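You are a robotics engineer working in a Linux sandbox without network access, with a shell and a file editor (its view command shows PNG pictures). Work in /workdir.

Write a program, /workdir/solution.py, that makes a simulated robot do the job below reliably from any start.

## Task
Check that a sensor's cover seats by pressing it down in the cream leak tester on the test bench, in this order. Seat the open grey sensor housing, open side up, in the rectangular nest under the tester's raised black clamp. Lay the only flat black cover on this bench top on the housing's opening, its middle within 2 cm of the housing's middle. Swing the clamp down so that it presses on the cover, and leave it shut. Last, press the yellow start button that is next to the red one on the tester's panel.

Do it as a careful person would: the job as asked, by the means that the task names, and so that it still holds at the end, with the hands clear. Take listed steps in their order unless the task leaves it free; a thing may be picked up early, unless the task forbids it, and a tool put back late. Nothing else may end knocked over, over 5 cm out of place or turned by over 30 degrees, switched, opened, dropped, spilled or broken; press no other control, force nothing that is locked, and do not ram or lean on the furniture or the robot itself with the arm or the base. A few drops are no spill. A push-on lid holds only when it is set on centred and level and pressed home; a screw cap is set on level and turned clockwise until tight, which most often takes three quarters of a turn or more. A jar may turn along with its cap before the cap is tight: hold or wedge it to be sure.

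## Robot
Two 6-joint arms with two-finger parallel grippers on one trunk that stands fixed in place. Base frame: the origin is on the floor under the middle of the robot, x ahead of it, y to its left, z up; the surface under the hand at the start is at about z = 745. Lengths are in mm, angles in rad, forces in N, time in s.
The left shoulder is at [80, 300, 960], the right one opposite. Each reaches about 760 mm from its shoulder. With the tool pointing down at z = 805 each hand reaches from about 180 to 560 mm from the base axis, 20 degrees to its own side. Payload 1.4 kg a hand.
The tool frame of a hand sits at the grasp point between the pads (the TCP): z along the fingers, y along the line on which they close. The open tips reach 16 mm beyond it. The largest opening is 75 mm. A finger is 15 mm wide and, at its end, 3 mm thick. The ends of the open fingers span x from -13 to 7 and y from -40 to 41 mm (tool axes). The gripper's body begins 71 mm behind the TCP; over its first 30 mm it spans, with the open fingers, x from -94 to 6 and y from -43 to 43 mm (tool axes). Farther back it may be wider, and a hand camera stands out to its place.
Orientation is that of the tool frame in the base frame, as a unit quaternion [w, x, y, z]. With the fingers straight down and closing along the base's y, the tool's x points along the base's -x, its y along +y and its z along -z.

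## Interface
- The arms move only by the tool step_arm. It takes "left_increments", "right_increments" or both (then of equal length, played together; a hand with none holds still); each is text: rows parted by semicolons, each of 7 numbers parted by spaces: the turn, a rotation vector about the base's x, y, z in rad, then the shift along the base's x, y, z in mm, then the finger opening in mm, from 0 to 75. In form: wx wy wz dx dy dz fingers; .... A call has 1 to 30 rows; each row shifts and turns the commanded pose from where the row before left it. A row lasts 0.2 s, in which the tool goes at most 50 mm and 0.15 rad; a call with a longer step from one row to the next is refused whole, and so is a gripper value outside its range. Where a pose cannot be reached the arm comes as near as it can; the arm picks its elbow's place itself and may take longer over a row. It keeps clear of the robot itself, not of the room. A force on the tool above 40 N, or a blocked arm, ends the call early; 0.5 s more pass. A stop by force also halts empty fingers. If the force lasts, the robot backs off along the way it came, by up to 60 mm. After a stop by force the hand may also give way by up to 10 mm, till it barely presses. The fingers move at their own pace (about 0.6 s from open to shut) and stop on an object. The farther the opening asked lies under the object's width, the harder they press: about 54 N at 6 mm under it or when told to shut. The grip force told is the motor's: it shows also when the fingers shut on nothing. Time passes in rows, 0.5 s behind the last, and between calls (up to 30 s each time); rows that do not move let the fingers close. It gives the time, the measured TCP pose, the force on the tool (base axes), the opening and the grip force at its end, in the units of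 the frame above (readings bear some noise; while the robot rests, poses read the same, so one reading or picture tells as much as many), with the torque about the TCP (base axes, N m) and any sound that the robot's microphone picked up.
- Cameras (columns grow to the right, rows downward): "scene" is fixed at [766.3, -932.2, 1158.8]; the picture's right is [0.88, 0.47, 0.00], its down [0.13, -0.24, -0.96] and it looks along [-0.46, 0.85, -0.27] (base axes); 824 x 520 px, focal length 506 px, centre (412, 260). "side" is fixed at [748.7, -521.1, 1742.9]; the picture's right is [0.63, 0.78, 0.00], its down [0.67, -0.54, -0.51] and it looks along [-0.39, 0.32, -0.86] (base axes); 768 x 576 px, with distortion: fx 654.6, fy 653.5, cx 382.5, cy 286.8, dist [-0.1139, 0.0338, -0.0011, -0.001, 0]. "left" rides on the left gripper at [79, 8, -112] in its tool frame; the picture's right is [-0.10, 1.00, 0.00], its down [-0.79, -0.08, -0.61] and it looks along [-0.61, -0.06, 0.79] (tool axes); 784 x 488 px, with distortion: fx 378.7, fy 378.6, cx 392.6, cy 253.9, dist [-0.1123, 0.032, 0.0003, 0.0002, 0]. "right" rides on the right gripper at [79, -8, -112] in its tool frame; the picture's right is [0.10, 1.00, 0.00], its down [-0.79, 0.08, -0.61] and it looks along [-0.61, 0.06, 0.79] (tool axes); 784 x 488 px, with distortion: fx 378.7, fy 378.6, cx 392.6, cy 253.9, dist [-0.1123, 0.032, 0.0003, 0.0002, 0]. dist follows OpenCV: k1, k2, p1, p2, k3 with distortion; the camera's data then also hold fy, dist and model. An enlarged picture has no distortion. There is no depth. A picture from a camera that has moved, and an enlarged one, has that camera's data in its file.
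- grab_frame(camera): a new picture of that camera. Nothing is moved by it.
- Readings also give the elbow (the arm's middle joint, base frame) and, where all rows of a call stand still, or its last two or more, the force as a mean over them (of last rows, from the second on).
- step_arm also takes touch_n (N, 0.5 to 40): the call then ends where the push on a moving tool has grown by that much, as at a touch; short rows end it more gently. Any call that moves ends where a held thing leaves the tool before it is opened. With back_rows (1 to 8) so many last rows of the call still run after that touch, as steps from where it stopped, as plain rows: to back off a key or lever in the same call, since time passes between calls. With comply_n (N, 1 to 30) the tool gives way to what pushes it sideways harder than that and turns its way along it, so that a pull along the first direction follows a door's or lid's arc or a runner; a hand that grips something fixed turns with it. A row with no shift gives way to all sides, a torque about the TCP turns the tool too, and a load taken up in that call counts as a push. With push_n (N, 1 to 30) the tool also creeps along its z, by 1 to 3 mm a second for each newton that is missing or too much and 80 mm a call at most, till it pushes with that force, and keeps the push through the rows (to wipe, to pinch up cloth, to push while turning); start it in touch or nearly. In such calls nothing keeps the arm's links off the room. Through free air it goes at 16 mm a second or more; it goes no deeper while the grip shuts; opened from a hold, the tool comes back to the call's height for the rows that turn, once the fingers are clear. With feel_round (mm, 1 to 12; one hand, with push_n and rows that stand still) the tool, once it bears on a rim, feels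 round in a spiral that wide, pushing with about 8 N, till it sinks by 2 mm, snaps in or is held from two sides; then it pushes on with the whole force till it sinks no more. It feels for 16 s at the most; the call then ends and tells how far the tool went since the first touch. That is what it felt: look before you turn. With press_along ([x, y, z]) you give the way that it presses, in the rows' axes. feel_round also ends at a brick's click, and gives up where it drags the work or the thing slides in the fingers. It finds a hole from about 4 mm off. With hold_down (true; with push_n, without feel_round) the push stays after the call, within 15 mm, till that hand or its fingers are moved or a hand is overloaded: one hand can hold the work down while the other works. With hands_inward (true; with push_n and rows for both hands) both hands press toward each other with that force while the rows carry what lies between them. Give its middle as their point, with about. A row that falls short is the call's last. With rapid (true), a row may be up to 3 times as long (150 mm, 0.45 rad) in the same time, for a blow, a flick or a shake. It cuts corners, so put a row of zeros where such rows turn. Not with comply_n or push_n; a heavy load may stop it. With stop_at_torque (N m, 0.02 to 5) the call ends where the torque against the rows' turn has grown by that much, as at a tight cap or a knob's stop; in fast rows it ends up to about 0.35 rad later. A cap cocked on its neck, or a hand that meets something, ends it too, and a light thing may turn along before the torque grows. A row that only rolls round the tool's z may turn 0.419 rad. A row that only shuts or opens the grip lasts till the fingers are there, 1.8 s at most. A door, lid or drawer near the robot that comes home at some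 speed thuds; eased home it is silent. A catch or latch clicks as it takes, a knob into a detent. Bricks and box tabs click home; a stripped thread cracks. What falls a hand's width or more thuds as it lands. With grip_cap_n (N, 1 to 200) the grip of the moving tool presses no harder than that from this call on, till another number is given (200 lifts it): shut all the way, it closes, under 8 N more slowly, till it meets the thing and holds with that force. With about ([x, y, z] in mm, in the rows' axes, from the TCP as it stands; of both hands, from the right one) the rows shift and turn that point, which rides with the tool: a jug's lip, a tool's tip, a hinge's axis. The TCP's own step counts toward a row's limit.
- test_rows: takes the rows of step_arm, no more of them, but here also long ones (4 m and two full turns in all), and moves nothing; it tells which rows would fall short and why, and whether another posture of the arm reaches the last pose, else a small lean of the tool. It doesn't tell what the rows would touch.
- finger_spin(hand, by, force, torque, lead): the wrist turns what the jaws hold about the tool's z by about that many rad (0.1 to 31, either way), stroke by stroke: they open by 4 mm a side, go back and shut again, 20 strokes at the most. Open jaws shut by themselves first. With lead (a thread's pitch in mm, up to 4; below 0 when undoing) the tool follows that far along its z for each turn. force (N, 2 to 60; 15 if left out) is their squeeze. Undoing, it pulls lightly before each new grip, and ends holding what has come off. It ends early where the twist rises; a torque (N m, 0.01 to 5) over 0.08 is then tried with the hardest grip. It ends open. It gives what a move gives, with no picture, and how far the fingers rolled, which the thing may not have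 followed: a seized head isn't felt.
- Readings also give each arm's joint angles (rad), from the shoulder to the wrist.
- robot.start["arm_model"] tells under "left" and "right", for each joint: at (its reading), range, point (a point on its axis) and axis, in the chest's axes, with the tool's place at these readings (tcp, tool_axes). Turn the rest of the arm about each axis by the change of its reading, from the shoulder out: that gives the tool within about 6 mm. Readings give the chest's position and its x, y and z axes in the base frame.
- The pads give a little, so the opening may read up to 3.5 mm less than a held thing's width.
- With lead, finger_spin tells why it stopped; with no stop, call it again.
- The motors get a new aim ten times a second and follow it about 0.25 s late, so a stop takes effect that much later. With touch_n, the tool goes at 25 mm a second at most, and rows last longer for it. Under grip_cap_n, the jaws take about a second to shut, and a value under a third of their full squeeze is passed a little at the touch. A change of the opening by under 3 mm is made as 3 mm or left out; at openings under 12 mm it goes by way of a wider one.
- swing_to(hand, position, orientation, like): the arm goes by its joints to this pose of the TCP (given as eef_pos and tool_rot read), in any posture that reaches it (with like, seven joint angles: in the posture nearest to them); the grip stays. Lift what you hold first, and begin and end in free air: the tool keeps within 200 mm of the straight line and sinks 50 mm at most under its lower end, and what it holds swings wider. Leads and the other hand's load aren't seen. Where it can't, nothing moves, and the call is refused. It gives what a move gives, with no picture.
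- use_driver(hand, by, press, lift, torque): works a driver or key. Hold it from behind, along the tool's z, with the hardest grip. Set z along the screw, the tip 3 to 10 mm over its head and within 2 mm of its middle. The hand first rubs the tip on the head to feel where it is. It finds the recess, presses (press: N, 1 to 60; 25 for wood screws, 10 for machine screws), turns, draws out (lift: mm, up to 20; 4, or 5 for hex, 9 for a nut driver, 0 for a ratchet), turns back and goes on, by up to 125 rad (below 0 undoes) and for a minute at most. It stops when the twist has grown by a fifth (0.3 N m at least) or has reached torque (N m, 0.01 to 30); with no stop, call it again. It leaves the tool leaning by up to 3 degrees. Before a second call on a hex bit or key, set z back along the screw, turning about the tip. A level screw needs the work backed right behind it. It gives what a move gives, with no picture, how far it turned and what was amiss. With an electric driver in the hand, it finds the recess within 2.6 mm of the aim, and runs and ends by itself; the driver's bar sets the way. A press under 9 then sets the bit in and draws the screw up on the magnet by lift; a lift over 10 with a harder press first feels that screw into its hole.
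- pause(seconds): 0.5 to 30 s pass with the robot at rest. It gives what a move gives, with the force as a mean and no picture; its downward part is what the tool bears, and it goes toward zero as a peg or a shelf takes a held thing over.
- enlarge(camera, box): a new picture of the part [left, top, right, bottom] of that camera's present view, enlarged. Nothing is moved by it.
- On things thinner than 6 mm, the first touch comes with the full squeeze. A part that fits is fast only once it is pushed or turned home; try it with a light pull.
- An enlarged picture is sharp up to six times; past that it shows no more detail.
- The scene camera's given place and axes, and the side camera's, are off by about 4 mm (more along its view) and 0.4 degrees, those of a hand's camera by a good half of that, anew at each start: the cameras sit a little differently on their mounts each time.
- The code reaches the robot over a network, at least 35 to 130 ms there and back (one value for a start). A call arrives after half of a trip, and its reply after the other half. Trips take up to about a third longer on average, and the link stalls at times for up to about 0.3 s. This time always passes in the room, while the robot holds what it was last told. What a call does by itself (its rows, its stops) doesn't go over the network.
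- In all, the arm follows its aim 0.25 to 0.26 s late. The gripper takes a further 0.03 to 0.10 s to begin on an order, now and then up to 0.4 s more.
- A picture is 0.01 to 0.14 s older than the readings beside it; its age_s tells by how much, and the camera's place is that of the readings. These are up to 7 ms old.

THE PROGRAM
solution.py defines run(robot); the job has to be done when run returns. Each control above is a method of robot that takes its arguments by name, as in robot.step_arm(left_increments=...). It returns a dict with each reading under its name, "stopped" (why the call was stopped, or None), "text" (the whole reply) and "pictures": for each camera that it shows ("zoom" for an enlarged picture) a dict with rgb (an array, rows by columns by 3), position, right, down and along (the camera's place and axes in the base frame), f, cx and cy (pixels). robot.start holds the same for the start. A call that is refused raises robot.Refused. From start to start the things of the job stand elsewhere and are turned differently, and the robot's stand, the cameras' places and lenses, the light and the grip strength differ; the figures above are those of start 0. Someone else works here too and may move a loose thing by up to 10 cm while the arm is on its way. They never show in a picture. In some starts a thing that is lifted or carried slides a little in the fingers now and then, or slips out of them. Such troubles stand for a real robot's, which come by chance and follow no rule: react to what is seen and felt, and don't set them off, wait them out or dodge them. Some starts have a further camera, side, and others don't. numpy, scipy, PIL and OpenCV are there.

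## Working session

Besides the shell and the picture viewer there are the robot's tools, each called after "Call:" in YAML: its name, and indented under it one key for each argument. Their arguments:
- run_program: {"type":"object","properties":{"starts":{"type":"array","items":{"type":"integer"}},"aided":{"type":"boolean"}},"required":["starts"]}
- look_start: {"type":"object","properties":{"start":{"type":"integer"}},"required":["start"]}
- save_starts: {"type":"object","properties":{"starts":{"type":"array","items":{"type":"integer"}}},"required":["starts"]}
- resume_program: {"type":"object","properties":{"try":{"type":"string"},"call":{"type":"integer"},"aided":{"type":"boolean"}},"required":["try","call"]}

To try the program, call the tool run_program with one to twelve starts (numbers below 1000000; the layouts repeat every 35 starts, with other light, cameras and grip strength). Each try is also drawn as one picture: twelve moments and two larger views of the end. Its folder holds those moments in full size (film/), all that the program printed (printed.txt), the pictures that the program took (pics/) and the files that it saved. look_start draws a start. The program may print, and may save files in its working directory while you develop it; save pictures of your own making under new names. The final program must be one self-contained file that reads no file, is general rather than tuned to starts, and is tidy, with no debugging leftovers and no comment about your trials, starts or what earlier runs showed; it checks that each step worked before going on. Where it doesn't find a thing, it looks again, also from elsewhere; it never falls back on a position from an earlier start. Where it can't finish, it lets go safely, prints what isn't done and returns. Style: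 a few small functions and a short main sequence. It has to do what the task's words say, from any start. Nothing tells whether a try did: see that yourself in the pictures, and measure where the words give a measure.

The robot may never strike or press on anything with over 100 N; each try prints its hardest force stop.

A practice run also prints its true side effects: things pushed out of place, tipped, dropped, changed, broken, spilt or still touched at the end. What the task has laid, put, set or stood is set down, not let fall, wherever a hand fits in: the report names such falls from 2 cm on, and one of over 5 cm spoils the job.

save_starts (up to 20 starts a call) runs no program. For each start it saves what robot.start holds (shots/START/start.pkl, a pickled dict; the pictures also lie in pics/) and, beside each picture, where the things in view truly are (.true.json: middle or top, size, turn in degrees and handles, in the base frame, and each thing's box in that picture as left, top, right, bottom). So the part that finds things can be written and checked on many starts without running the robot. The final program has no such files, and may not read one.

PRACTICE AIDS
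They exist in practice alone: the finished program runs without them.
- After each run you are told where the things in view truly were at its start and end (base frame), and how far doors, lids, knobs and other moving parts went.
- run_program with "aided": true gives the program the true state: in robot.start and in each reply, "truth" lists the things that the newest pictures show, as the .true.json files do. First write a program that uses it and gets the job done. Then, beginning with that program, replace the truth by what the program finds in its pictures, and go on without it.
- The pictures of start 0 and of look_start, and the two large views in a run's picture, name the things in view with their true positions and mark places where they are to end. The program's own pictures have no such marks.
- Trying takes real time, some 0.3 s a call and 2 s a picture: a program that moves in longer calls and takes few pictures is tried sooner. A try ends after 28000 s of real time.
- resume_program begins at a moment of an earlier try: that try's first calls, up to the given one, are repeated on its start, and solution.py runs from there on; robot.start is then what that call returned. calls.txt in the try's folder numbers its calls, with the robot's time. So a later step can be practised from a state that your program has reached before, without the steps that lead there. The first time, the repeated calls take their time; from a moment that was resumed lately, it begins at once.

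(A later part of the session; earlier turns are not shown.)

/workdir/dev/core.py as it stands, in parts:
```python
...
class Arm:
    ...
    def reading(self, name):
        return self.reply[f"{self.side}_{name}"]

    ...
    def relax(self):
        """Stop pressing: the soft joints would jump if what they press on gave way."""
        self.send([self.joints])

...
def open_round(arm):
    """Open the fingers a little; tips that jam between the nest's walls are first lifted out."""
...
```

```bash
cd /workdir && sed -n 1,560p dev/core.py
```

```text
"""Seat the sensor housing and its cover in the leak tester, shut the clamp and press start.

Everything is planned in the work frame. Its origin lies on the bench top under the middle of the
nest, x points toward the tester's panel, y to the left and z up. Lengths are in mm and poses are
4 x 4 matrices. The hand cameras find things by fitting edge models to their pictures, and each
picture of the tester's fixture also corrects what the arm believes about its own joints.
"""
from contextlib import suppress
from itertools import combinations, product

import cv2
import numpy as np
from numpy.linalg import inv, norm
from scipy.spatial.transform import Rotation

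DEGREE = np.pi / 180
TIP = 16            # how far the fingertips reach beyond the tool's origin
WIDE = 75           # largest opening of the fingers
WIDTH = 52          # width of the housing and the cover, across which both are gripped
BENCH_FRONT = -195
CARRY_HEIGHT = 46
SHY = 1             # parts are set down this far short, as the hand nearly touches the raised clamp
LEAST_SEEN = 0.18   # share of a shape's edges that has to be in view
GOOD_MATCH = 0.68   # share of those that the picture has to show
FAIR_MATCH = 0.6    # the same for the fixture, once its place is known
HALF_TURN = np.diag([-1.0, -1, 1, 1])


class Trouble(Exception):
    """The job cannot be carried on."""


# ------------------------------------------------------------------------------------ poses

def frame(shift=(0, 0, 0), turn=(0, 0, 0)):
    pose = np.eye(4)
    pose[:3, :3] = cv2.Rodrigues(np.array(turn, float))[0]
    pose[:3, 3] = shift
    return pose


def level(x, y, z, yaw=0):
    return frame((x, y, z), (0, 0, yaw * DEGREE))


def hand_at(point, yaw=0, pitch=0):
    """The pose with the fingertips at a point; with a pitch they lean away from the camera."""
    return level(*point, yaw) @ frame(turn=(0, np.pi - pitch * DEGREE, 0)) @ frame((0, 0, -TIP))


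def shifted(pose, x=0, y=0, z=0):
    return frame((x, y, z)) @ pose


def nudged(pose, steps, pivot=None):
    """The pose after a step (shift and turn in work axes) about its origin or another pivot."""
    pivot = pose[:3, 3] if pivot is None else pivot
    moves = np.tile(np.eye(4), steps.shape[:-1] + (1, 1))
    moves[..., :3, :3] = Rotation.from_rotvec(steps[..., 3:]).as_matrix()
    moves[..., :3, 3] = pivot + steps[..., :3] - moves[..., :3, :3] @ pivot
    return moves @ pose


def step_to(goal, pose):
    turn = cv2.Rodrigues(goal[:3, :3] @ pose[:3, :3].T)[0].ravel()
    return np.r_[goal[:3, 3] - pose[:3, 3], turn]


def apply(pose, points):
    return points @ pose[:3, :3].T + pose[:3, 3]


def tips(hand):
    return apply(hand, np.array([0, 0, TIP]))


def tilt(pose):
    return np.arccos(min(1, pose[2, 2])) / DEGREE


def doubts(shift, turn, axes=np.eye(4)):
    """The covariance of a step, from its spreads in mm and in degrees along a pose's axes."""
    sizes = np.r_[np.ones(3) * shift, np.ones(3) * turn * DEGREE]
    spread = np.kron(np.eye(2), axes[:3, :3]) * sizes
    return spread @ spread.T


# ------------------------------------------------------------------------------------ shapes

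def block(x, y, z):
    """A box given by its extent along each axis, as its lowest and highest corner."""
    return np.array([x, y, z], float).T


def rectangle(x, y, z):
    corners = np.array([(x[0], y[0], z), (x[1], y[0], z), (x[1], y[1], z), (x[0], y[1], z)], float)
    return list(zip(corners, np.roll(corners, -1, axis=0)))


def uprights(x, y, z):
    return [(np.array([a, b, z[0]]), np.array([a, b, z[1]])) for a in x for b in y]


def ring(radius):
    turns = np.linspace(0, 2 * np.pi, 21)
    return radius * np.c_[np.cos(turns), np.sin(turns), 0 * turns]


def box_edges(box):
    x, y, z = box.T
    return rectangle(x, y, z[0]) + rectangle(x, y, z[1]) + uprights(x, y, z)


def walls(outer, inner, z):
    (a, b), (c, d) = outer, inner
    return [block((-a, -c), (-b, b), z), block((c, a), (-b, b), z),
            block((-a, a), (-b, -d), z), block((-a, a), (d, b), z)]


def sampled(edges, spacing):
    """Points along the edges, each with the direction of its edge."""
    samples = []
    for start, end in edges:
        count = max(2, int(norm(end - start) / spacing))
        samples += [(start + (end - start) * (i + 0.5) / count, (end - start) / norm(end - start))
                    for i in range(count)]
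    return np.array(samples, np.float32)


class Shape:
    """A thing as the camera knows it: its top outline, its other edges and its solid boxes.

    A plain thing is so dark that of its edges only the silhouette and the marks show.
    """

    def __init__(self, name, outline, edges, solids, spacing, plain=False, marks=()):
        self.name, self.solids, self.plain = name, np.array(solids), plain
        self.outline = sampled(outline, 3 * spacing)
        self.edges = sampled(outline + edges + list(marks), spacing)
        self.faint = plain & (np.arange(len(self.edges)) < len(sampled(outline + edges, spacing)))
        self.height = self.solids[:, 1, 2].max()


LONG, SHORT = (-36, 36), (-26, 26)
PLATE = block((-91, 128.5), (-100, 100), (0, 22))
NEST = block((-38.1, 38.1), (-59.4, 59.4), (22, 36.2))
RECESS = (-30.2, 30.2), (-52, 52)
POST = block((71.6, 99.4), (-30, 30), (22, 73))
RAISED_CLAMP = [block((74, 98), (-23, 23), (71, 190)), block((50, 80), (-33, 33), (142, 190))]
NEIGHBOURS = [block((180, 500), (-290, 85), (0, 600)),          # the tester's cabinet
              block((15, 300), (145, 405), (0, 60)), block((45, 300), (145, 405), (0, 100)),
              block((75, 300), (125, 420), (0, 245)),           # parts bins and their shelf
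              block((-85, 300), (415, 750), (0, 85)),
              block((0, 300), (450, 700), (0, 600))]            # the pin press
FURNITURE = np.array([PLATE, NEST, POST] + RAISED_CLAMP + NEIGHBOURS)
FLOOR = 30          # height of the nest's floor
SEATED_HOUSING = block(SHORT, LONG, (FLOOR, FLOOR + 22))

FIXTURE = Shape(
    "fixture",
    rectangle(*PLATE.T[:2], 22) + rectangle(*NEST.T[:2], 36.2),
    rectangle(*PLATE.T[:2], 2.2) + rectangle(*NEST.T[:2], 22) + box_edges(POST)
    + rectangle(*RECESS, 36.2) + rectangle(*RECESS, FLOOR),
    [PLATE, POST] + RAISED_CLAMP + NEIGHBOURS + walls((38.1, 59.4), (30.2, 52), (22, 36.2)), 4)
HOUSING = Shape(
    "housing",
    rectangle(LONG, SHORT, 22),
    rectangle((-33, 33), (-23, 23), 22) + rectangle((-33, 33), (-23, 23), 3)
    + rectangle(LONG, SHORT, 0) + uprights(LONG, SHORT, (0, 22)),
    walls((36, 26), (33, 23), (0, 22)) + [block(LONG, SHORT, (0, 3)),
                                          block((-48, -36), (-11, 11), (0, 17)),
                                          block((36, 48), (-11, 11), (0, 17))], 2.5)
DOT = np.array([24, -16, 3])    # the middle of the white vent on the cover
COVER = Shape(
    "cover", rectangle(LONG, SHORT, 3), rectangle(LONG, SHORT, 0), [block(LONG, SHORT, (0, 3))],
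    2.5, plain=True, marks=list(zip(DOT + ring(4), DOT + ring(4)[1:])))

PAD = block((-106, -65), (-32, 32), (-26, -3.6))    # these three as seen from the clamp's hinge
LEVER = block((-104, 0), (-22, 22), (-4, 5))
HANDLE = block((-102, -88), (-7.5, 7.5), (5, 44))
CLAMP = Shape("clamp", box_edges(PAD), box_edges(LEVER) + box_edges(HANDLE),
              [PAD, LEVER, HANDLE], 3, plain=True)
RAISED = 85
PANEL = 178         # x of the buttons' faces


def clamp_at(angle):
    return frame((85, 0, 81), (0, angle * DEGREE, 0))


def hand_pieces(opening):
    """The hand as convex pieces in the tool frame: first those that its own camera can see."""
    def piece(*corners):
        return np.array(corners, float)

    seen = [piece(*product((7, -30), (-opening / 2 - 25, -opening / 2 + 35), (-62, -72))),
            piece(*product((2, -30), (-45, 45), (-69, -85)))]
    for side in (-1, 1):
        mirror, shift = np.array([1, side, 1]), np.array([0, opening / 2, 0])
        knuckle = [(7, 8, -12), (7, 0, -12), (-26, 0, -12), (-26, 5, -12)]
        seen += [(piece(*knuckle, *product((7, -7), (0, 3), (TIP,))) + shift) * mirror,
                 (piece(*knuckle, (7, 25, -50), (7, 25, -71), (7, 0, -71), (-55, 0, -50),
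                        (-55, 25, -71)) + shift) * mirror]
    unseen = [piece(*product((-94, 6), (-43, 43), (-71, -88))),
              piece(*product((-76, -12), (-32, 32), (-88, -190))),
              piece(*product((66, 102), (-22, 22), (-104, -138)))]
    return seen, unseen


def fingers(opening):
    """The silhouette that the fingers show to their own camera."""
    rim = np.array([(9.8, 18.35, -48), (7.85, 6.25, -13.6), (6.3, 2.35, 15.7), (5.15, 0, 16.25),
                    (-5.3, 0, 16.15), (-17.95, 0, 1.8), (-40.3, 0, -33)]) + (0, opening / 2, 0)
    edges = [edge for side in (rim, rim * (1, -1, 1)) for edge in zip(side, side[1:])]
    return Shape("fingers", edges, [], [block((-94, 6), (-43, 43), (-101, -71))], 2)


def hand_points(opening):
    seen, unseen = hand_pieces(opening)
    return np.array([a + (b - a) * share for piece in seen + unseen
                     for a, b in combinations(piece, 2) for share in (0, 1 / 3, 2 / 3, 1)])


def clearance(points, boxes=FURNITURE):
    """The least gap between the points and the boxes; below zero where they overlap."""
    gaps = np.maximum(boxes[:, None, 0] - points, points - boxes[:, None, 1])
    return (norm(np.maximum(gaps, 0), axis=2) + np.minimum(gaps.max(axis=2), 0)).min()


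def blocked(points, eye, boxes, behind=False):
    """Which points have a box between them and the eye or, where asked for, behind them."""
    ray = eye - points + 1e-6
    ends = (boxes[:, :, None] + np.array([0.3, -0.3])[:, None, None] - points) / ray
    enter, leave = ends.min(axis=1).max(axis=2), ends.max(axis=1).min(axis=2)
    return ((enter < leave) & ((leave > 0) | behind) & (enter < 1)).any(axis=0)


# ------------------------------------------------------------------------------------ vision

def camera_pose(shot):
    u, _, vt = np.linalg.svd(np.array([shot["right"], shot["down"], shot["along"]]).T)
    pose = frame(shot["position"])
    pose[:3, :3] = u @ vt
    return pose


def lookup(image, pixels):
    pixels = np.asarray(pixels, np.float32)
    flat = pixels.reshape(len(pixels), -1, 2)
    values = cv2.remap(image, flat, None, cv2.INTER_LINEAR, borderMode=cv2.BORDER_REPLICATE)
    return values.reshape(pixels.shape[:-1] + image.shape[2:])


class View:
    """A hand camera's picture, the pose it was taken from, and what stands in its way."""

    def __init__(self, shot, hand, mount, opening):
        self.shot, self.hand, self.mount, self.blockers = shot, hand, mount, []
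        self.colour = cv2.GaussianBlur(shot["rgb"].astype(np.float32), (0, 0), 0.7)
        log = np.log(self.colour + 12)
        self.tones = np.dstack([log.mean(axis=2), 1.5 * (log[..., 1] - log[..., 0])])
        fingers = np.zeros(log.shape[:2], np.uint8)
        for piece in hand_pieces(opening)[0]:
            corners = self.lens(apply(inv(mount), piece)).astype(np.int32)
            cv2.fillPoly(fingers, [cv2.convexHull(corners)], 1)
        self.free = 1 - cv2.dilate(fingers, np.ones((15, 15), np.uint8)).astype(np.float32)
        self.free[:5] = self.free[-5:] = self.free[:, :5] = self.free[:, -5:] = 0

    @property
    def camera(self):
        return self.hand @ self.mount

    def lens(self, points):
        """Pixels of points given in the camera's frame."""
        shot, depth = self.shot, np.maximum(points[..., 2], 10)
        k1, k2, p1, p2, k3 = (float(k) for k in shot.get("dist", np.zeros(5)))
        x, y = np.clip(points[..., 0] / depth, -3, 3), np.clip(points[..., 1] / depth, -3, 3)
        r2 = x * x + y * y
        gain = 1 + r2 * (k1 + r2 * (k2 + r2 * k3))
        u = x * gain + 2 * p1 * x * y + p2 * (r2 + 2 * x * x)
        v = y * gain + 2 * p2 * x * y + p1 * (r2 + 2 * y * y)
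        fx, fy = shot["f"], shot.get("fy", shot["f"])
        return np.stack([shot["cx"] + fx * u, shot["cy"] + fy * v], -1)

    def pixels(self, points):
        return self.lens(apply(inv(self.camera), points))

    def traces(self, samples, poses):
        """Pixels and unit normals of edge samples, for each of the poses of their shape."""
        into = (inv(self.camera) @ poses).astype(np.float32)
        turn = np.swapaxes(into[..., :3, :3], -1, -2)
        points = samples[:, 0] @ turn + into[..., None, :3, 3]
        pixels = self.lens(points)
        along = self.lens(points + samples[:, 1] @ turn) - pixels
        along /= norm(along, axis=-1, keepdims=True) + 1e-6
        return pixels, np.stack([along[..., 1], -along[..., 0]], -1)

    def visible(self, shape, pose):
        """The edge samples of a shape that the picture should show."""
        own, eye = shape.edges[:, 0], self.camera[:3, 3]
        points = apply(pose, own)
        seen = lookup(self.free, self.pixels(points)) > 0.9
        seen &= ~blocked(own, apply(inv(pose), eye), shape.solids, shape.faint)
        for other, place in self.blockers:
            if other is not shape:
                seen &= ~blocked(apply(inv(place), points), apply(inv(place), eye), other.solids)
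        return shape.edges[seen]

    def slopes(self, blur):
        smooth = cv2.GaussianBlur(self.tones, (0, 0), blur)
        return np.dstack([cv2.Sobel(smooth, -1, 1, 0), cv2.Sobel(smooth, -1, 0, 1)]) * (blur / 8)


def edge_match(view, slopes, samples, poses):
    """For each pose, how well the picture's edges run along the samples, from 0 to 1."""
    pixels, normals = view.traces(samples, poses)
    slope, nx, ny = lookup(slopes, pixels), normals[..., :1], normals[..., 1:]
    across = norm(slope[..., :2] * nx + slope[..., 2:] * ny, axis=-1)
    along = norm(slope[..., :2] * ny - slope[..., 2:] * nx, axis=-1)
    strength = np.maximum(across - along, 0)
    free = lookup(view.free, pixels)
    return (free * strength / (strength + 0.04) + (1 - free) * 0.3).mean(axis=-1)


def nearest_edges(view, pixels, normals, radius):
    """How far along each normal the nearest clear edge lies, and whether there is one."""
    places = np.arange(-radius - 1, radius + 1.01, 0.5)
    tangents = normals[:, ::-1] * (1, -1)
    patch = (pixels[:, None, None] + normals[:, None, None] * places[:, None, None]
             + tangents[:, None, None] * np.arange(-2, 3)[:, None])
    profile = lookup(view.colour, patch).mean(axis=2)
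    brightness = norm(profile.mean(axis=1) + 12, axis=1)
    rise = norm(profile[:, 2:] - profile[:, :-2], axis=2) / brightness[:, None]
    before, here, after = rise[:, :-2], rise[:, 1:-1], rise[:, 2:]
    at = places[2:-2] + 0.25 * (before - after) / np.minimum(before + after - 2 * here, -1e-6)
    peak = (here >= after) & (here > before) & (here > 0.025)
    nearness = np.exp(-0.5 * (np.clip(at, -50, 50) / (0.6 * radius)) ** 2)
    merit = peak * np.minimum(here, 0.15) * nearness
    best = np.arange(len(pixels)), merit.argmax(axis=1)
    return np.where(peak[best], at[best], 0), peak[best]


def sift(view, samples, pose, doubt, pivot):
    """Try many steps from a pose at random; returns the few that match the picture best."""
    samples = samples[np.linspace(0, len(samples) - 1, 100).astype(int)]
    random = np.random.default_rng(0)

    def draw(count):
        return random.multivariate_normal(np.zeros(6), doubt, count)

    def score(steps, blur):
        return edge_match(view, view.slopes(blur), samples, nudged(pose, steps, pivot))

    steps = draw(6000) * random.choice((0.5, 1, 2), (6000, 1))
    steps = steps[np.argsort(-score(steps, 4))[:24]]
    for blur, size in ((3, 0.3), (3, 0.2), (2, 0.12), (2, 0.07)):
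        trials = steps[:, None] + np.r_[np.zeros((1, 6)), draw(79) * size]
        scores = score(trials.reshape(-1, 6), blur).reshape(len(steps), -1)
        steps = trials[np.arange(len(steps)), scores.argmax(axis=1)]
    return steps[np.argsort(-scores.max(axis=1))[:3]]


def refine(view, shape, pose, doubt, pivot, step):
    """Draw a shape's edges onto the nearest edges in the picture, beginning with a step."""
    prior = inv(4 * doubt)
    for radius in (6, 4, 3, 2, 2):
        now = nudged(pose, step, pivot)
        samples = view.visible(shape, now)
        if len(samples) < LEAST_SEEN * len(shape.edges):
            return step, doubt, 0.0
        pixels, normals = view.traces(samples, now)
        away, found = nearest_edges(view, pixels, normals, radius)
        points = apply(now, samples[:, 0].astype(float))
        moves = list(np.eye(3)) + [np.cross(axis, points - pivot - step[:3]) for axis in np.eye(3)]
        flows = [view.pixels(points + move * 1e-3) - view.pixels(points) for move in moves]
        slope, change = (np.array(flows) * normals).sum(axis=2).T * 1e3, np.zeros(6)
        for _ in range(5):
            weight = found / (1 + ((away - slope @ change) / (radius / 4)) ** 2) / 1.5 ** 2
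            firmness = slope.T @ (weight[:, None] * slope) + prior
            change = np.linalg.solve(firmness, slope.T @ (weight * away) - prior @ step)
        step = step + change
    share = (found & (abs(away - slope @ change) < 1)).mean()
    return step, inv(firmness), share - 0.01 * step @ prior @ step


def fit(view, shape, pose, doubt, pivot=None):
    """Fit a shape near a pose that is known up to the covariance doubt.

    Returns the fitted pose, its covariance and the share of its edges that were found.
    """
    pivot = pose[:3, 3] if pivot is None else pivot
    samples = view.visible(shape, pose)
    if len(samples) < LEAST_SEEN * len(shape.edges) / 2:
        return pose, doubt, 0.0
    fits = [refine(view, shape, pose, doubt, pivot, step)
            for step in (np.zeros(6), *sift(view, samples, pose, doubt, pivot))]
    step, left, quality = max(fits, key=lambda result: result[2])
    return nudged(pose, step, pivot), left, quality


def true_mount(shot, mount, opening):
    """The camera's pose on the hand, corrected by where its picture shows the fingers."""
    view = View(shot, np.eye(4), mount, opening)
    view.free[:] = 1
    doubt = doubts((1.5, 1.5, 3), 0.25, mount)
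    pose, _, quality = fit(view, fingers(opening), np.eye(4), doubt, mount[:3, 3])
    return inv(pose) @ mount if quality > GOOD_MATCH else mount


def is_mat(colour):
    return (colour[..., 1] > 1.35 * colour[..., 0]) & (colour[..., 1] > colour[..., 2])


def likely_poses(view, shape, places, yaws, count):
    """The level poses at distinct places whose outline matches the picture best."""
    pixels = view.pixels(places + (0, 0, shape.outline[:, 0, 2].max()))
    places = places[(lookup(view.free, pixels[None])[0] > 0.5)
                    & ~is_mat(lookup(view.colour, pixels[None])[0])]
    if not len(places):
        return []
    blur = np.clip(900 / np.median(norm(places - view.camera[:3, 3], axis=1)), 2, 4)
    slopes, poses, scores = view.slopes(blur), [], []
    for yaw in yaws:
        poses.append(np.tile(level(0, 0, 0, yaw), (len(places), 1, 1)))
        poses[-1][:, :3, 3] = places
        scores.append(edge_match(view, slopes, shape.outline, poses[-1]))
    poses, scores, best = np.concatenate(poses), np.concatenate(scores), []
    while len(best) < count and scores.max() > 0.35:
        best.append(poses[scores.argmax()])
        scores[norm(poses[:, :2, 3] - best[-1][:2, 3], axis=1) < 12] = 0
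    return best


def onto_dot(view, guess):
    """A guess of the cover's pose, shifted onto the white dot that shows nearby, else None."""
    shifts = np.array(list(product(range(-20, 21), range(-20, 21), [0])), float)
    pixels = view.pixels(apply(guess, DOT + shifts[:, None] + np.r_[ring(1.5), ring(7.5)]))
    inner, outer = np.split(lookup(view.tones, pixels)[..., 0], 2, axis=1)
    contrast = inner.min(axis=1) - np.percentile(outer, 85, axis=1)
    contrast *= lookup(view.free, pixels).mean(axis=1) > 0.7
    dot = (contrast > contrast.max() / 2) & (norm(shifts - shifts[contrast.argmax()], axis=1) < 7)
    return guess @ frame(shifts[dot].mean(axis=0)) if contrast.max() > 0.72 else None


def shows_dot(view, part, pose, slack):
    """Whether the part is the cover and has its dot where a pose on the fixture would put it.

    Against the dark fixture the dot is a surer sign than the cover's edges.
    """
    found = onto_dot(view, pose) if part is COVER and is_near_fixture(pose) else None
    return found is not None and norm(found[:3, 3] - pose[:3, 3]) < slack


def match(view, part, guess, likely, possible):
    """The part's pose near a guess and the quality of the match, or None and 0.

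    The likely covariance is tried first; a pose that is just possible has to match clearly better.
    """
    guess = onto_dot(view, guess) if part is COVER else guess
    if guess is None:
        return None, 0
    pivot = apply(guess, DOT * (part is COVER))
    pose, _, quality = fit(view, part, guess, likely, pivot)
    if quality < 0.9:
        other, _, better = fit(view, part, guess, possible, pivot)
        if better - 0.1 > quality:
            pose, quality = other, better
    return (pose, quality) if quality > GOOD_MATCH else (None, 0)


def support(part, x, y):
    """The height at which a part would come to lie at points of the bench."""
    def over(extent):
        return (extent[0][0] < x) & (x < extent[0][1]) & (extent[1][0] < y) & (y < extent[1][1])

    heights = [FLOOR + HOUSING.height * (part is COVER), NEST[1, 2], PLATE[1, 2]]
    return np.select([over(RECESS), over(NEST.T), over(PLATE.T)], heights, 0)


def unrest(part, pose):
    """By how much the lower or the higher half of a part misses what it should rest on."""
    underside = np.array(list(product(np.linspace(*LONG, 25), np.linspace(*SHORT, 19), [0])))
    x, y, z = apply(pose, underside).T
    halves = np.array_split((z - support(part, x, y))[np.argsort(z)], 2)
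    return max(abs(gaps.min()) for gaps in halves)


def is_near_fixture(pose):
    return clearance(pose[None, :3, 3], PLATE[None]) < 50


def credit(part, pose, quality):
    """How far a match is to be believed: the fixture's own edges mimic steep or sunken parts."""
    if pose is None or pose[2, 3] < support(part, *pose[:2, 3]) - 14:
        return 0
    return quality - 0.012 * max(0, tilt(pose) - 5) * min(1, unrest(part, pose) / 8)


def spot(view, part, *guesses):
    """The part's pose if the picture shows it lying near one of the guesses, else None."""
    aside = 1.5 if part is COVER else 8
    flat, leaning = doubts((aside, aside, 2), (0.7, 0.7, 6)), doubts(aside / 2 + 3, 7)
    loose = doubts((aside, aside, 6), (1.5, 1.5, 4))
    found = [match(view, part, guess, flat, leaning if is_near_fixture(guess) else loose)
             for guess in guesses]
    best = max(found, key=lambda result: credit(part, *result), default=(None, 0))
    return best[0] if credit(part, *best) > GOOD_MATCH else None


def find(view, part):
    """The part's pose wherever on the bench the picture shows it, else None."""
    x, y = np.array(list(product(range(-215, 160, 4), range(-480, 440, 4))), float).T
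    places = np.c_[x, y, support(part, x, y)]
    places = places[~blocked(places + (0, 0, part.height), view.camera[:3, 3], FURNITURE[2:])]
    guesses = likely_poses(view, part, places, range(0, 180, 6), 8)
    return spot(view, part, *guesses, *(guess @ HALF_TURN for guess in guesses if part is COVER))


def clamp_angle(view):
    """The angle at which the clamp's silhouette matches the picture best."""
    slopes = view.slopes(1.5)

    def score(angle):
        samples = view.visible(CLAMP, clamp_at(angle))
        return edge_match(view, slopes, samples, clamp_at(angle)) if len(samples) > 30 else 0
    return max(np.arange(0, RAISED + 1, 1.0), key=score)


def buttons(view, mask):
    """The places on the panel of the round patches in a mask that have a button's size."""
    y, z = np.meshgrid(np.arange(-150, 100), np.arange(170, 340))
    places = np.dstack([np.full(y.shape, PANEL), y, z]).astype(float)
    pixels = view.pixels(places)
    patches = (lookup(mask.astype(np.float32), pixels) * lookup(view.free, pixels) > 0.5)
    count, labels = cv2.connectedComponents(patches.astype(np.uint8))
    spots = [places[labels == label] for label in range(1, count)]
    return [spot.mean(axis=0) for spot in spots
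            if len(spot) > 150 and (np.ptp(spot, axis=0)[1:] < 36).all()]


def start_button(view):
    """The middle of the yellow button that is next to a red one, else None."""
    r, g, b = np.moveaxis(view.colour, 2, 0)
    reds = buttons(view, (r > 1.9 * g) & (r > 50))
    yellows = buttons(view, (b < 0.5 * g) & (0.55 * r < g) & (g < 1.15 * r) & (r > 50))
    return next((yellow for yellow in yellows for red in reds
                 if norm(yellow - red) < 90 and abs(yellow[2] - red[2]) < 15), None)


# ------------------------------------------------------------------------------------ arms

FRICTION = np.array([0.1, 0.45, 0.2, 0.15, 0.2, 0.2]) * DEGREE   # by which each joint trails
STIFFNESS = np.array([80, 80, 80, 10, 10, 10]) * 1000.0          # of each joint, in N mm per rad
LIMIT_MARGIN = np.array([3, 3, 26, 3, 3, 3]) * DEGREE
MISREADING = np.array([0.5, 0.7, 1, 3, 2, 2.5]) * DEGREE         # spread of each joint's offset
PLAY = doubts(2, 0.5)
ELBOW = 2
STRETCH = np.array([0, -0.43, 1, -0.57, 0, 0])      # turns that only make the arm shorter
```

```bash
cd /workdir && sed -n 560,1195p dev/core.py
```

```text
class Arm:
    """One arm: where its hand truly is, and how to bring it to a pose in the work frame."""

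    def __init__(self, robot, side):
        model = robot.start["arm_model"][side]
        chest = np.array(robot.start["chest position"])
        self.robot, self.side, self.reply = robot, side, robot.start
        self.real = [i for i, (low, high) in enumerate(model["range"]) if high > low]
        self.zero, limits, points, axes = (np.array(model[key], float)[self.real]
                                           for key in ("at", "range", "point", "axis"))
        self.limits, self.points = limits.T, points + chest
        self.axes = axes / norm(axes, axis=1)[:, None]
        self.tool = frame(model["tcp"] + chest, cv2.Rodrigues(np.array(model["tool_axes"]).T)[0])
        self.stand = frame((-520, 150, -745))               # the base frame in the work frame
        self.offsets, self.play = np.zeros(6), np.zeros(6)  # lasting and passing reading errors
        self.doubt = np.diag(np.r_[MISREADING, 200, 200, 4, 1.5 * DEGREE]) ** 2
        self.home = self.command = self.joints
        hand, slope = self.chain(self.joints)
        self.anchor = slope[:3]     # at the start the hand's place is read well despite the offsets
        shot = robot.start["pictures"][side]
        self.mount = true_mount(shot, inv(hand) @ camera_pose(shot), self.reading("gripper_width"))
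        self.opening, self.load, self.held = WIDE, None, None
        self.surveyed = self.clicked = False

    def reading(self, name):
        return self.reply[f"{self.side}_{name}"]

    @property
    def joints(self):
        return np.array(self.reading("joint angles"))[self.real]

    @property
    def pose(self):
        return self.locate(self.joints)[0]

    def chain(self, joints, link=np.eye(4)):
        """The hand's pose at these joint angles, and how it changes with each of them."""
        points, axes = [], []
        for point, axis, angle in zip(self.points, self.axes, joints - self.zero):
            points.append(apply(link, point))
            axes.append(link[:3, :3] @ axis)
            hinge = frame(turn=axis * angle)
            hinge[:3, 3] = point - hinge[:3, :3] @ point
            link = link @ hinge
        pose = link @ self.tool
        return pose, np.c_[np.cross(axes, pose[:3, 3] - points), axes].T

    def locate(self, joints):
        link = self.stand @ frame(-self.anchor @ self.offsets)
        pose, slope = self.chain(joints + self.offsets, link)
        return nudged(pose, self.play), slope

    def bearing(self, pose):
        """The direction from the shoulder to the hand, and the hand's yaw beside it."""
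        x, y = (pose[:3, 3] - apply(self.stand, self.points[0]))[:2]
        direction, yaw = np.arctan2(y, x), np.arctan2(-pose[0, 1], pose[1, 1])
        return direction, (yaw - direction + np.pi) % (2 * np.pi) - np.pi

    def solve(self, goal, joints=None):
        """The joint angles that come nearest to a pose, and by how far they miss it."""
        if joints is None:
            direction, yaw = self.bearing(goal)
            joints = np.r_[direction, self.zero[1:5], -yaw]
        low, high = self.limits[0] + LIMIT_MARGIN, self.limits[1] - LIMIT_MARGIN
        scale, joints = np.array([1, 1, 1, 50, 50, 50]), np.clip(joints, low, high)
        for _ in range(25):
            pose, slope = self.locate(joints)
            error, slope = step_to(goal, pose) * scale, slope * scale[:, None]
            for _ in range(2):
                change = np.linalg.solve(slope.T @ slope + 25 * np.eye(6), slope.T @ error)
                slope[:, np.where(change < 0, joints <= low, joints >= high)] = 0
            joints = np.clip(joints + change / max(1, abs(change).max() / 0.4), low, high)
            if abs(change).max() < 3e-4:
                break
        return joints, norm(error)

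    def between(self, start, goal, pace):
        """Poses along a straight line, easing in and out and turning the way the wrist allows."""
        turn = sum(self.bearing(goal)) - sum(self.bearing(start))
        rest = step_to(nudged(goal, np.r_[np.zeros(5), -turn]), start)
        count = int(max(norm(rest[:3]), 250 * np.hypot(turn, norm(rest[3:]))) / pace) + 3
        shares = 0.5 - 0.5 * np.cos(np.pi * np.arange(1, count + 1) / count)
        return [nudged(nudged(start, rest * share), np.r_[np.zeros(5), turn * share])
                for share in shares]

    def send(self, aims):
        """Command these joint angles in turn. False if the robot stopped early."""
        rows = []
        for aim in np.clip(aims, *self.limits):
            step = step_to(self.chain(aim)[0], self.chain(self.command)[0])
            count = int(max(norm(step[:3]) / 45, norm(step[3:]) / 0.14)) + 1
            row = np.r_[step[3:] / count, step[:3] / count, self.opening]
            rows += [" ".join(f"{value:.5f}" for value in row)] * count
            self.command = aim
        for first in range(0, len(rows), 30):
            text = "; ".join(rows[first:first + 30])
            self.reply = self.robot.step_arm(**{self.side + "_increments": text})
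            self.clicked |= "click" in self.reply["text"]
            if self.reply["stopped"] or "out of reach" in self.reply["text"]:
                self.halt()
                return False
        return True

    def halt(self):
        """Command the very pose that the arm is in, so that the command is known again."""
        self.command = self.joints
        with suppress(self.robot.Refused):
            self.reply = self.robot.swing_to(
                hand=self.side, position=self.reading("eef_pos"),
                orientation=self.reading("tool_rot"), like=self.reading("joint angles"))

    def trace(self, path, pace):
        """The joint angles along a path, beginning with the present ones."""
        joints = [self.joints]
        for leg in zip((self.pose, *path), path):
            for pose in self.between(*leg, pace):
                joints.append(self.solve(pose, joints[-1])[0])
        return np.array(joints)

    def move(self, *path, pace=25):
        """Follow a path through free air, leading each joint that turns by its friction."""
        joints, lead, aims = self.trace(path, pace), self.command - self.joints, []
        if joints[0, ELBOW] < 45 * DEGREE:      # a nearly straight arm follows its stretch loosely
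            lead -= STRETCH * lead[ELBOW]
        span = np.ptp(joints, axis=0) / DEGREE
        most = np.where(span > 5, 1.5 * FRICTION, np.inf)
        for last, aim in zip(joints, joints[1:]):
            way = np.sign(aim - last) * (span > 0.6) * (abs(aim - last) > 0.03 * DEGREE)
            lead = np.where(way == 0, lead, way * np.clip(way * lead, FRICTION, most))
            aims.append(aim + lead)
        return self.send(aims + aims[-1:] * (2 if span.max() > 5 else 0))

    def push(self, *path, force=(0, 0, 0), pace=8):
        """Follow a path against a load, adding to the force that the joints bear already."""
        joints = self.trace(path, pace)[1:]
        strain = self.locate(joints[-1])[1][:3].T @ force / STIFFNESS
        ramp = np.linspace(0, 1, len(joints) + 1)[1:, None]
        return self.send(joints + self.command - self.joints + ramp * strain)

    def settle(self, goal, within=1.5, tries=4, pace=10):
        """Move to a pose and correct until the readings agree with it."""
        for _ in range(tries):
            if norm(step_to(goal, self.pose) * (1, 1, 1, 60, 60, 60)) < within:
                break
            if not self.move(goal, pace=pace):
                return False
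            if self.bears():
                break
        return True

    def bears(self):
        """Whether the hand, or what it holds, presses on something below."""
        return self.reading("ft_force")[2] > 7

    def relax(self):
        """Stop pressing: the soft joints would jump if what they press on gave way."""
        self.send([self.joints])

    def grip(self, opening):
        self.opening = opening
        return self.send([self.command] * 3)

    def snapshot(self):
        shot = self.robot.grab_frame(camera=self.side)["pictures"][self.side]
        return View(shot, self.pose, self.mount, self.reading("gripper_width"))

    def calibrate(self, view):
        """Correct the arm's model by where the picture shows the fixture, if it does."""
        fixture, noise, quality = fit(view, FIXTURE, np.eye(4), doubts(4, 1), view.hand[:3, 3])
        if quality < FAIR_MATCH:
            return False
        seen, self.play = inv(fixture) @ view.hand, np.zeros(6)
        pose, slope = self.locate(self.joints)
        slope[:3] -= self.anchor
        slope = np.c_[slope, np.eye(6)[:, :3], np.r_[-pose[1, 3], pose[0, 3], 0, 0, 0, 1]]
        weights, miss = inv(slope @ self.doubt @ slope.T + PLAY + noise), step_to(seen, pose)
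        gain = self.doubt @ slope.T @ weights
        change, self.doubt = gain @ miss, self.doubt - gain @ slope @ self.doubt
        self.offsets = self.offsets + change[:6]
        self.stand = frame(change[6:9], (0, 0, change[9])) @ self.stand
        view.hand = nudged(seen, -noise @ weights @ miss)
        self.play = step_to(view.hand, self.pose)
        return True

    def look(self, *blockers):
        view = self.snapshot()
        view.blockers = [(FIXTURE, np.eye(4)), *blockers]
        if self.load:
            view.blockers.append((self.load, view.hand @ self.held))
        view.calibrated = self.calibrate(view)
        return view

    def travel(self, goal):
        """Go to a pose, drawing back from the furniture on the way as far as it needs."""
        start, points = self.pose, hand_points(self.opening)
        if self.load:
            points = np.r_[points, apply(self.held, self.load.outline[:, 0])]

        def cost(path):
            legs = zip([start] + path, path)
            poses = [pose for leg in legs for pose in self.between(*leg, 20)]
            return sum(1 + max(0, 20 - clearance(apply(pose, points))) ** 2 / 20 for pose in poses)

        paths = [[shifted(start, x=-a)] * (a > 0) + [shifted(goal, x=-b)] * (b > 0) + [goal]
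                 for a, b in product((0, 45, 90), repeat=2)]
        return self.move(*min(paths, key=cost))

    def rest(self):
        """Withdraw to a little above and behind where the hand began."""
        place = shifted(self.locate(self.home)[0], x=-30, z=40)
        if norm(step_to(place, self.pose)[:3]) > 75:
            self.travel(place)


# ------------------------------------------------------------------------------------ planning

def opening_at(pose):
    """How wide the fingers may open round a part; there is little room under the clamp."""
    return WIDTH + 12 if is_near_fixture(pose) else WIDE


def grips(part):
    """Ways to hold a part across its width: their cost and the hand's pose in the part's frame."""
    for pitch, yaw in product((0, 10, -10, 20, 30), (0, 180)):
        depth = (1 if part.plain else 13) + 7 * abs(np.sin(pitch * DEGREE))
        yield abs(pitch) * (2 if part.plain else 1), hand_at((0, 0, depth), yaw, pitch)


def effort(arm, pose, opening):
    """How awkward a pose is: near the joints' limits or the furniture, or out of reach."""
    joints, miss = arm.solve(pose)
    if miss > 4.5:
        return np.inf
    joints = np.array([joints, arm.solve(shifted(pose, z=45), joints)[0]])
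    room = np.minimum(joints - arm.limits[0], arm.limits[1] - joints) - LIMIT_MARGIN
    gap = clearance(apply(pose, hand_points(opening)))
    return (max(0, 15 - room.min() / DEGREE) + 2 * max(0, 8 - room[:, ELBOW].min() / DEGREE)
            + 8 * miss + max(0, 15 - gap) + 10 * max(0, -gap))


def cheapest(options):
    return min(options, key=lambda option: option[0], default=(np.inf,))


def transfer(arm, pose, goal, ways):
    """The best way for an arm to take a part from a pose to a goal, either way round."""
    options = []
    for cost, grip in ways:
        cost += effort(arm, pose @ grip, opening_at(pose))
        if cost < np.inf:
            options += [(cost + effort(arm, end @ grip, WIDTH), arm, grip, end)
                        for end in (goal, goal @ HALF_TURN)]
    return cheapest(options)


def relay(arms, part, pose, goal):
    """The best way to set a part down at a free place from which the right arm can finish."""
    takes = sorted(((cost + effort(arm, pose @ grip, opening_at(pose)), arm, grip)
                    for arm in arms for cost, grip in grips(part)), key=lambda take: take[0])[:3]
    options = []
    for x, y, yaw in product((-145, -110), range(0, 300, 35), range(0, 180, 20)):
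        place = level(x, -y if part.plain else y, 0, yaw)
        outline = apply(place, part.outline[:, 0] * (1.35, 1.6, 0))
        if clearance(outline) < 12 or outline[:, 0].min() < BENCH_FRONT:
            continue
        onward = transfer(arms[0], place, goal, list(grips(part))[:4])[0]
        onward += norm(place[:2, 3] - pose[:2, 3]) / 40
        options += [(onward + cost + effort(arm, end @ grip, WIDE), arm, grip, end)
                    for cost, arm, grip in takes if onward + cost < np.inf
                    for end in (place, place @ HALF_TURN)]
    return cheapest(options)


def plan(arms, part, pose, goal):
    """The arm, the grip and the place for the next move of a part toward its goal."""
    best = transfer(arms[0], pose, goal, grips(part))
    if best[0] > 35:
        cost, *way = relay(arms, part, pose, goal)
        best = cheapest([best, (cost + 20, *way)])
    if best[0] == np.inf:
        raise Trouble(f"the {part.name} is out of reach")
    return best[1:]


# ------------------------------------------------------------------------------------ steps

def survey(arm):
    """Find the fixture, which ties the arm to the work frame. Returns the picture that shows it."""
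    places = np.array(list(product(range(-180, 180, 6), range(-350, 350, 6), [0])), float)
    y, yaw = (0, 0) if arm.side == "right" else (260, -30)
    for back, aside, z in ((220, 0, 270), (200, -50, 200), (220, -150, 270), (220, 100, 250)):
        arm.move(hand_at((-back, y + aside, z), yaw, 12))
        view = arm.snapshot()
        view.blockers = [(FIXTURE, np.eye(4))]
        fits = [fit(view, FIXTURE, guess, doubts((8, 8, 15), 3))
                for guess in likely_poses(view, FIXTURE, places, np.arange(-15, 16, 2.5), 4)]
        fixture, _, quality = max(fits, key=lambda result: result[2], default=(None, None, 0))
        if quality > GOOD_MATCH:
            view.hand = inv(fixture) @ view.hand
            arm.surveyed = arm.calibrate(view)
        if arm.surveyed:
            return view
    raise Trouble("the tester's nest is not to be seen")


def ready(arms, arm):
    """Make room for an arm, and tie it to the work frame before its first use."""
    arms[arm is arms[0]].rest()
    if not arm.surveyed:
        survey(arm)


def search(arms, part, view, blockers, likely=()):
    """Find a part, in a picture at hand or else from lookouts; likely poses are tried first."""
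    right, left = arms
    lookouts = [(right, -220, -60, 270), (left, -230, 260, 270), (right, -220, -260, 270),
                (right, -170, 30, 170), (right, -230, -100, 150), (left, -270, 220, 170),
                (left, -170, 260, 200), (right, -130, -260, 200)]
    while True:
        pose = next((guess for guess in likely if shows_dot(view, part, guess, 7)), None)
        pose = spot(view, part, *likely) if pose is None else pose
        pose = find(view, part) if pose is None else pose
        if pose is not None:
            return pose
        if not lookouts:
            raise Trouble(f"the {part.name} is not to be seen")
        arm, *point = lookouts.pop(0)
        ready(arms, arm)
        arm.travel(hand_at(point, pitch=12))
        view = arm.look(*blockers)


def stand_off(arm, pose):
    """Poses that lead up from the given one, first back from anything that overhangs it."""
    points, rise = hand_points(arm.opening), np.clip(120 - tips(pose)[2], 0, 55)
    for back in (0, 30, 60, 90):
        low, high = shifted(pose, x=-back), shifted(pose, x=-back, z=rise)
        if clearance(apply(high, points)) > 12:
            break
    return low, high


def holds(arm):
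    return WIDTH - 6 < arm.reading("gripper_width") < WIDTH + 4


def in_hand(arm, view):
    """Measure how the part lies in the fingers. False if it is no longer there."""
    if not holds(arm):
        return False
    pose = view.hand @ arm.held
    if not shows_dot(view, arm.load, pose, 1.5):
        sliding = doubts((7, 1.5, 5), (1.5, 8, 1.5), view.hand)
        pose = match(view, arm.load, pose, doubts(1.2, 1.2), sliding)[0]
    if pose is not None:
        arm.held = inv(view.hand) @ pose
    return True


def way_out(part, pose):
    """The sideways shift that a part needs before the fingers have room beside it."""
    space = np.array(list(product((-14, 0, 14), (-39, -32, 32, 39), [9 if part.plain else 16])))
    space, side = apply(pose, space), np.r_[pose[:2, 1], 0]
    boxes = np.array([*FURNITURE] + [SEATED_HOUSING] * (part is COVER))
    free = [far for far in range(-30, 31, 2) if clearance(space + far * side, boxes) > 0]
    far = min(free, key=abs, default=0)
    return (far + 5 * np.sign(far)) * side


def drag(arm, part, pose, grip, shift):
    """Slide a part along with the shut fingertips: pressing on a flat one, inside a hollow one."""
    way = shift / norm(shift)
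    x, y, _ = way * (0 if part.plain else 16)
    hand = shifted(pose @ grip, x, y, 3 - tips(grip)[2])
    arm.grip(0)
    arm.move(stand_off(arm, shifted(hand, z=30))[0], shifted(hand, z=30), pace=20)
    arm.settle(shifted(hand, z=25), 2)
    arm.settle(shifted(hand, z=-4 if part.plain else 10), 2, 3, pace=8)
    goal = shifted(arm.pose, *shift)
    for _ in range(6):
        if not arm.push(goal, pace=4) or way @ (tips(goal) - tips(arm.pose)) < 2:
            break
    arm.relax()
    arm.settle(shifted(arm.pose, z=25), 3)


def close_in(arm, part, pose, grip, blockers):
    """Lower the open fingers round a part by sight. False if they cannot get there."""
    sink = 4 if part.plain and pose[2, 3] < FLOOR + 12 else 0   # the tips slide on the support
    for within in (3.5, 4.5, 7):
        arm.settle(shifted(pose @ grip, z=-sink), 2, 3, pace=8)
        view = arm.look(*blockers)
        pose = spot(view, part, pose)
        if pose is None:
            return False
        miss = step_to(pose @ grip, view.hand)[:3]
        strictness = 1 if not sink else 0.5 if arm.bears() else 1.5
        if norm(miss * (0.7, 0.7, strictness)) < within:
            if sink and tilt(pose) > 10:        # the lower finger has to follow the slope
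                arm.grip(WIDTH + 4)
                arm.move(shifted(pose @ grip, z=-sink), pace=8)
            return True
        if arm.bears() and miss[2] < -10:       # a finger stands on something
            return False
    return False


def take(arm, part, pose, grip, blockers):
    """Grip a part, looking at it again at each stage of the way down."""
    def above():
        return pose @ level(0, 0, part.height + 8 - tips(grip)[2]) @ grip

    arm.opening = opening_at(pose)
    arm.travel(shifted(stand_off(arm, above())[1], *50 * pose[:2, 2]))
    pose = spot(arm.look(*blockers), part, pose)
    if pose is None:
        return False
    shift = way_out(part, pose)
    if shift.any():
        drag(arm, part, pose, grip, shift)
        return False
    arm.move(stand_off(arm, above())[0], above(), pace=20)
    pose = spot(arm.look(*blockers), part, pose)
    if pose is None or not (arm.settle(above(), 2) and close_in(arm, part, pose, grip, blockers)):
        return False
    arm.grip(WIDTH - 12)
    arm.load, arm.held = part, inv(grip)
    if holds(arm):
        arm.move(shifted(arm.pose, z=15), pace=8)
    return in_hand(arm, arm.look(*blockers))


def steer(arm, goal, within, blockers, sink=0):
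    """Bring the held part to a pose by sight, or until it bears. False if it was lost."""
    for _ in range(4):
        arm.settle(shifted(goal, z=-sink) @ inv(arm.held), 1.5, 3, pace=8)
        view = arm.look(*blockers)
        if not in_hand(arm, view):
            return False
        miss = norm(step_to(goal, view.hand @ arm.held) * (1, 1, 0.7, 20, 20, 50))
        if miss < within or (sink and arm.bears()):
            break
    return True


def put(arm, goal, blockers):
    """Carry the held part low over the bench to a goal and set it down there."""
    def hand(pose, height):
        return shifted(pose, z=height - pose[2, 3]) @ inv(arm.held)

    on_fixture = goal[2, 3] > 0
    entry, hover = shifted(goal, x=-75 * on_fixture), max(goal[2, 3], NEST[1, 2] * on_fixture) + 7
    arm.move(hand(arm.pose @ arm.held, max(CARRY_HEIGHT, (arm.pose @ arm.held)[2, 3])), pace=15)
    arm.travel(hand(entry, CARRY_HEIGHT))
    if not in_hand(arm, arm.look(*blockers)):
        return False
    arm.settle(hand(entry, hover + 3), 2.5)
    arm.move(hand(goal, hover + 3), pace=15)
    within = 2 if on_fixture else 6
    for _ in range(3):
        if not (steer(arm, shifted(goal, z=hover - goal[2, 3]), within, blockers)
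                and steer(arm, goal, 3.5, blockers, sink=2)):
            return False
        if not on_fixture or (arm.pose @ arm.held)[2, 3] < goal[2, 3] + 4:
            break
        arm.relax()
    return True


def open_round(arm):
    """Open the fingers a little; tips that jam between the nest's walls are first lifted out."""
    arm.grip(WIDTH + 8)
    if arm.reading("gripper_width") < WIDTH + 5:
        arm.grip(WIDTH + 1)
        arm.settle(shifted(arm.pose, z=6), 2, 3, pace=6)
        arm.grip(WIDTH + 8)


def lean_clear(arm, part, rise):
    """Lean the hand back about its tips until it can rise past the clamp. Returns its pose."""
    start, points = arm.pose, hand_points(arm.opening)
    pivot = tips(start) + (arm.opening / 2 * part.plain, 0, 0)
    for lean in (0, 6, 9, 12):
        pose = nudged(start, np.array([0, 0, 0, 0, -lean * DEGREE, 0]), pivot)
        if clearance(apply(shifted(pose, z=rise), points), np.array(RAISED_CLAMP)) > 4:
            break
    if lean:
        arm.move(pose, pace=6)
    return pose


def let_go(arm, part):
    """Open the fingers, lift them over the part and draw back."""
    rise = part.height + 8 - tips(inv(arm.held))[2] if arm.load else 15
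    arm.relax()
    if arm.load:
        open_round(arm)
    arm.load = None
    clear = shifted(lean_clear(arm, part, rise), z=rise)
    arm.settle(clear, 2, 3, pace=6)
    arm.move(*stand_off(arm, clear), pace=15)
    arm.grip(WIDE)


def lies_at(pose, goal, slack):
    """Whether a part lies flat at its goal, either way round."""
    away = pose[:3, 3] - goal[:3, 3]
    return (norm(away[:2]) < 2 * slack and abs(away[2]) < slack and tilt(pose) < slack
            and abs(pose[:3, 0] @ goal[:3, 1]) < np.sin(2.5 * slack * DEGREE))


def bring(arms, part, goal, view, blockers):
    """Move a part to its goal, taking it up again as often as it needs. Returns where it lies."""
    pose = search(arms, part, view, blockers)
    for _ in range(10):
        arm, grip, place = plan(arms, part, pose, goal)
        ready(arms, arm)
        placed = take(arm, part, pose, grip, blockers) and put(arm, place, blockers)
        let_go(arm, part)
        likely = [place, place @ HALF_TURN] + [pose] * (not placed)
        pose = search(arms, part, arm.look(*blockers), blockers, likely)
        if lies_at(pose, goal, 7 if part is COVER else 3.2):
            return pose
    raise Trouble(f"the {part.name} would not stay in its place")


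def hook(angle):
    """The pose in which the fingers, astride the clamp's handle, bear on its lever."""
    pitch = 15 + 30 * max(angle, 0) / RAISED
    lift = 16 * np.tan(max(0, pitch + angle - 90) * DEGREE)
    point = apply(clamp_at(angle), np.array([-88, 0, LEVER[1, 2] + lift]))
    return hand_at(point, 0, pitch) @ frame((-7, 0, 0))


def hook_angle(arm):
    """The clamp's angle, judged by where the fingers are that bear on it."""
    return min(np.arange(-10, RAISED + 6, 0.5), key=lambda a: norm(tips(hook(a)) - tips(arm.pose)))


def press(arm, pose, way):
    """Press along a way from a pose, harder step by step till past a click, and ease off again."""
    past = 0
    for _ in range(9):
        past += arm.clicked
        ahead = way * (way @ (tips(arm.pose) - tips(pose)))
        if not arm.push(shifted(pose, *ahead), force=4 * way) or past == 2:
            break
    arm.relax()


def swing_clamp(arm, angle):
    """Hook the fingers over the lever, swing it down, press it home and lift them off."""
    above = shifted(hook(angle), x=8, z=60 - angle / 4)
    arm.opening, arm.clicked = 28, False
    arm.move(above)
    arm.settle(shifted(above, z=-15), 2.5)
    arm.move(shifted(hook(angle), x=6), pace=10)
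    for _ in range(16):
        angle = hook_angle(arm)
        if arm.clicked or angle < 12 or not arm.push(hook(angle - 7), hook(max(angle - 14, 6))):
            break
    press(arm, hook(0), np.array([0, 0, -1]))
    arm.move(shifted(arm.pose, x=-10, z=60), pace=15)


def sight_clamp(arm, blockers):
    """The clamp's angle, judged from in front in a picture that also shows the fixture."""
    arm.opening = WIDE
    for back, z in ((130, 180), (165, 200), (150, 160)):
        arm.travel(hand_at((-back, 0, z), 0, 35))
        view = arm.look(*blockers)
        if view.calibrated:
            break
    return clamp_angle(view)


def shut_clamp(arm, blockers):
    """Swing the clamp down until it has clicked home and is seen to stay there."""
    angle = sight_clamp(arm, blockers)
    for tries in range(4):
        swing_clamp(arm, RAISED if angle > RAISED - 8 else angle)
        angle = sight_clamp(arm, blockers + [(CLAMP, clamp_at(0))])
        if angle < 6 and (arm.clicked or tries):
            return
    raise Trouble("the clamp would not stay shut")


def press_start(arm):
    """Find the start button, close in on it by sight and press it until it clicks."""
    for aside, up in ((0, 0), (30, -20), (-30, 20), (0, 0)):
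        arm.opening = WIDE
        arm.move(hand_at((PANEL - 110, -35 + aside, 260 + up), 0, 88))
        button = start_button(arm.snapshot())
        if button is None:
            continue
        arm.opening, arm.clicked = 0, False
        arm.move(hand_at(button - (45, 0, 0), 0, 90))
        closer = start_button(arm.snapshot())
        pose = hand_at(button if closer is None else closer, 0, 90)
        arm.settle(shifted(pose, x=-12), 2.5)
        arm.push(pose)
        press(arm, pose, np.array([1, 0, 0]))
        arm.move(shifted(pose, x=-110))
        if arm.clicked:
            return
    raise Trouble("the start button did not click")


def give_up(arm):
    """Set down whatever the arm still holds, right where it is."""
    if arm.load:
        x, y, z = (arm.pose @ arm.held)[:3, 3]
        arm.settle(shifted(arm.pose, z=support(arm.load, x, y) - z))
        let_go(arm, arm.load)


def run(robot):
    arms = right, left = Arm(robot, "right"), Arm(robot, "left")
    to_do = ["seat the housing", "lay the cover on it", "shut the clamp", "press start"]
    try:
        overview = survey(right)
        left.stand = right.stand
        housing = bring(arms, HOUSING, level(-SHY, 0, FLOOR, 90), overview, [])
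        to_do.pop(0)
        seated = [(HOUSING, housing)]
        bring(arms, COVER, shifted(housing, x=-SHY, z=HOUSING.height), overview, seated)
        to_do.pop(0)
        shut_clamp(right, seated)
        to_do.pop(0)
        press_start(right)
    except (Trouble, robot.Refused) as trouble:
        for arm in arms:
            with suppress(robot.Refused):
                give_up(arm)
        print(f"Stopped because {trouble}. Not done: {', '.join(to_do)}.")
```

```bash
cd /workdir && cat dev/ed.py && cat dev/inject.py && cat dev/build.sh && python3 - <<'E'
import sys; sys.path.insert(0,'dev')
s=open('dev/core.py').read()
a='''    arm.relax()
    if arm.load:
        open_round(arm)
'''
b='''    arm.relax()
    if arm.load and arm.reading("gripper_width") > arm.opening + 3:     # else it has slipped out
        open_round(arm)
'''
assert s.count(a)==1
open('dev/core.py','w').write(s.replace(a,b))
E
cat dev/core.py dev/debug.py dev/inject.py > solution.py; python3 -c "import solution"; awk 'length>100' dev/core.py
```

```text
class Ed:
    def __init__(s,p='dev/core.py'): s.p=p; s.s=open(p).read()
    def rep(s,a,b):
        assert s.s.count(a)==1,(s.s.count(a),a)
        s.s=s.s.replace(a,b)
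    def between(s,a,b,new):
        assert s.s.count(a)==1,(s.s.count(a),a)
        i=s.s.index(a); j=s.s.index(b,i) if b else len(s.s); s.s=s.s[:i]+new+s.s[j:]
    def save(s): open(s.p,'w').write(s.s)


# ---- development: let a carried part fall once, to exercise the recovery
_DROP = {}
_send = Arm.send
_put0 = put
def put(arm, goal, blockers):
    if not _DROP:
        rng = np.random.default_rng(int(arm.robot.start['pictures']['left']['rgb'].astype(np.int64).sum()))
        _DROP.update(housing=rng.choice([190, 160, 135, 110, 90, 78, 60, 40, 20]), cover=rng.choice([190, 160, 135, 110, 90, 78, 60, 40, 20]))
        _p('DROP PLAN', _DROP)
    arm.carrying = goal[2, 3] > 0
    try: return _put0(arm, goal, blockers)
    finally: arm.carrying = False
def _sd(self, aims):
    if getattr(self, 'carrying', False) and self.load and _DROP.get(self.load.name):
        aims = list(aims)
        for i, aim in enumerate(aims):
            p = self.locate(aim)[0] @ self.held
            if norm(p[:2, 3]) < _DROP[self.load.name] and p[2, 3] > 38:
                _DROP[self.load.name] = 0
                _send(self, aims[:i + 1])
                _p('DROP', self.load.name, _d(self.pose @ self.held))
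                keep = self.opening
                self.opening = 62; _send(self, [self.command] * 3)
                self.opening = keep
                return _send(self, [self.command] * 2 + aims[i + 1:])
    return _send(self, aims)
Arm.send = _sd
#!/bin/sh
cd /workdir && cat dev/core.py dev/debug.py > solution.py && python3 -c "import solution"
```

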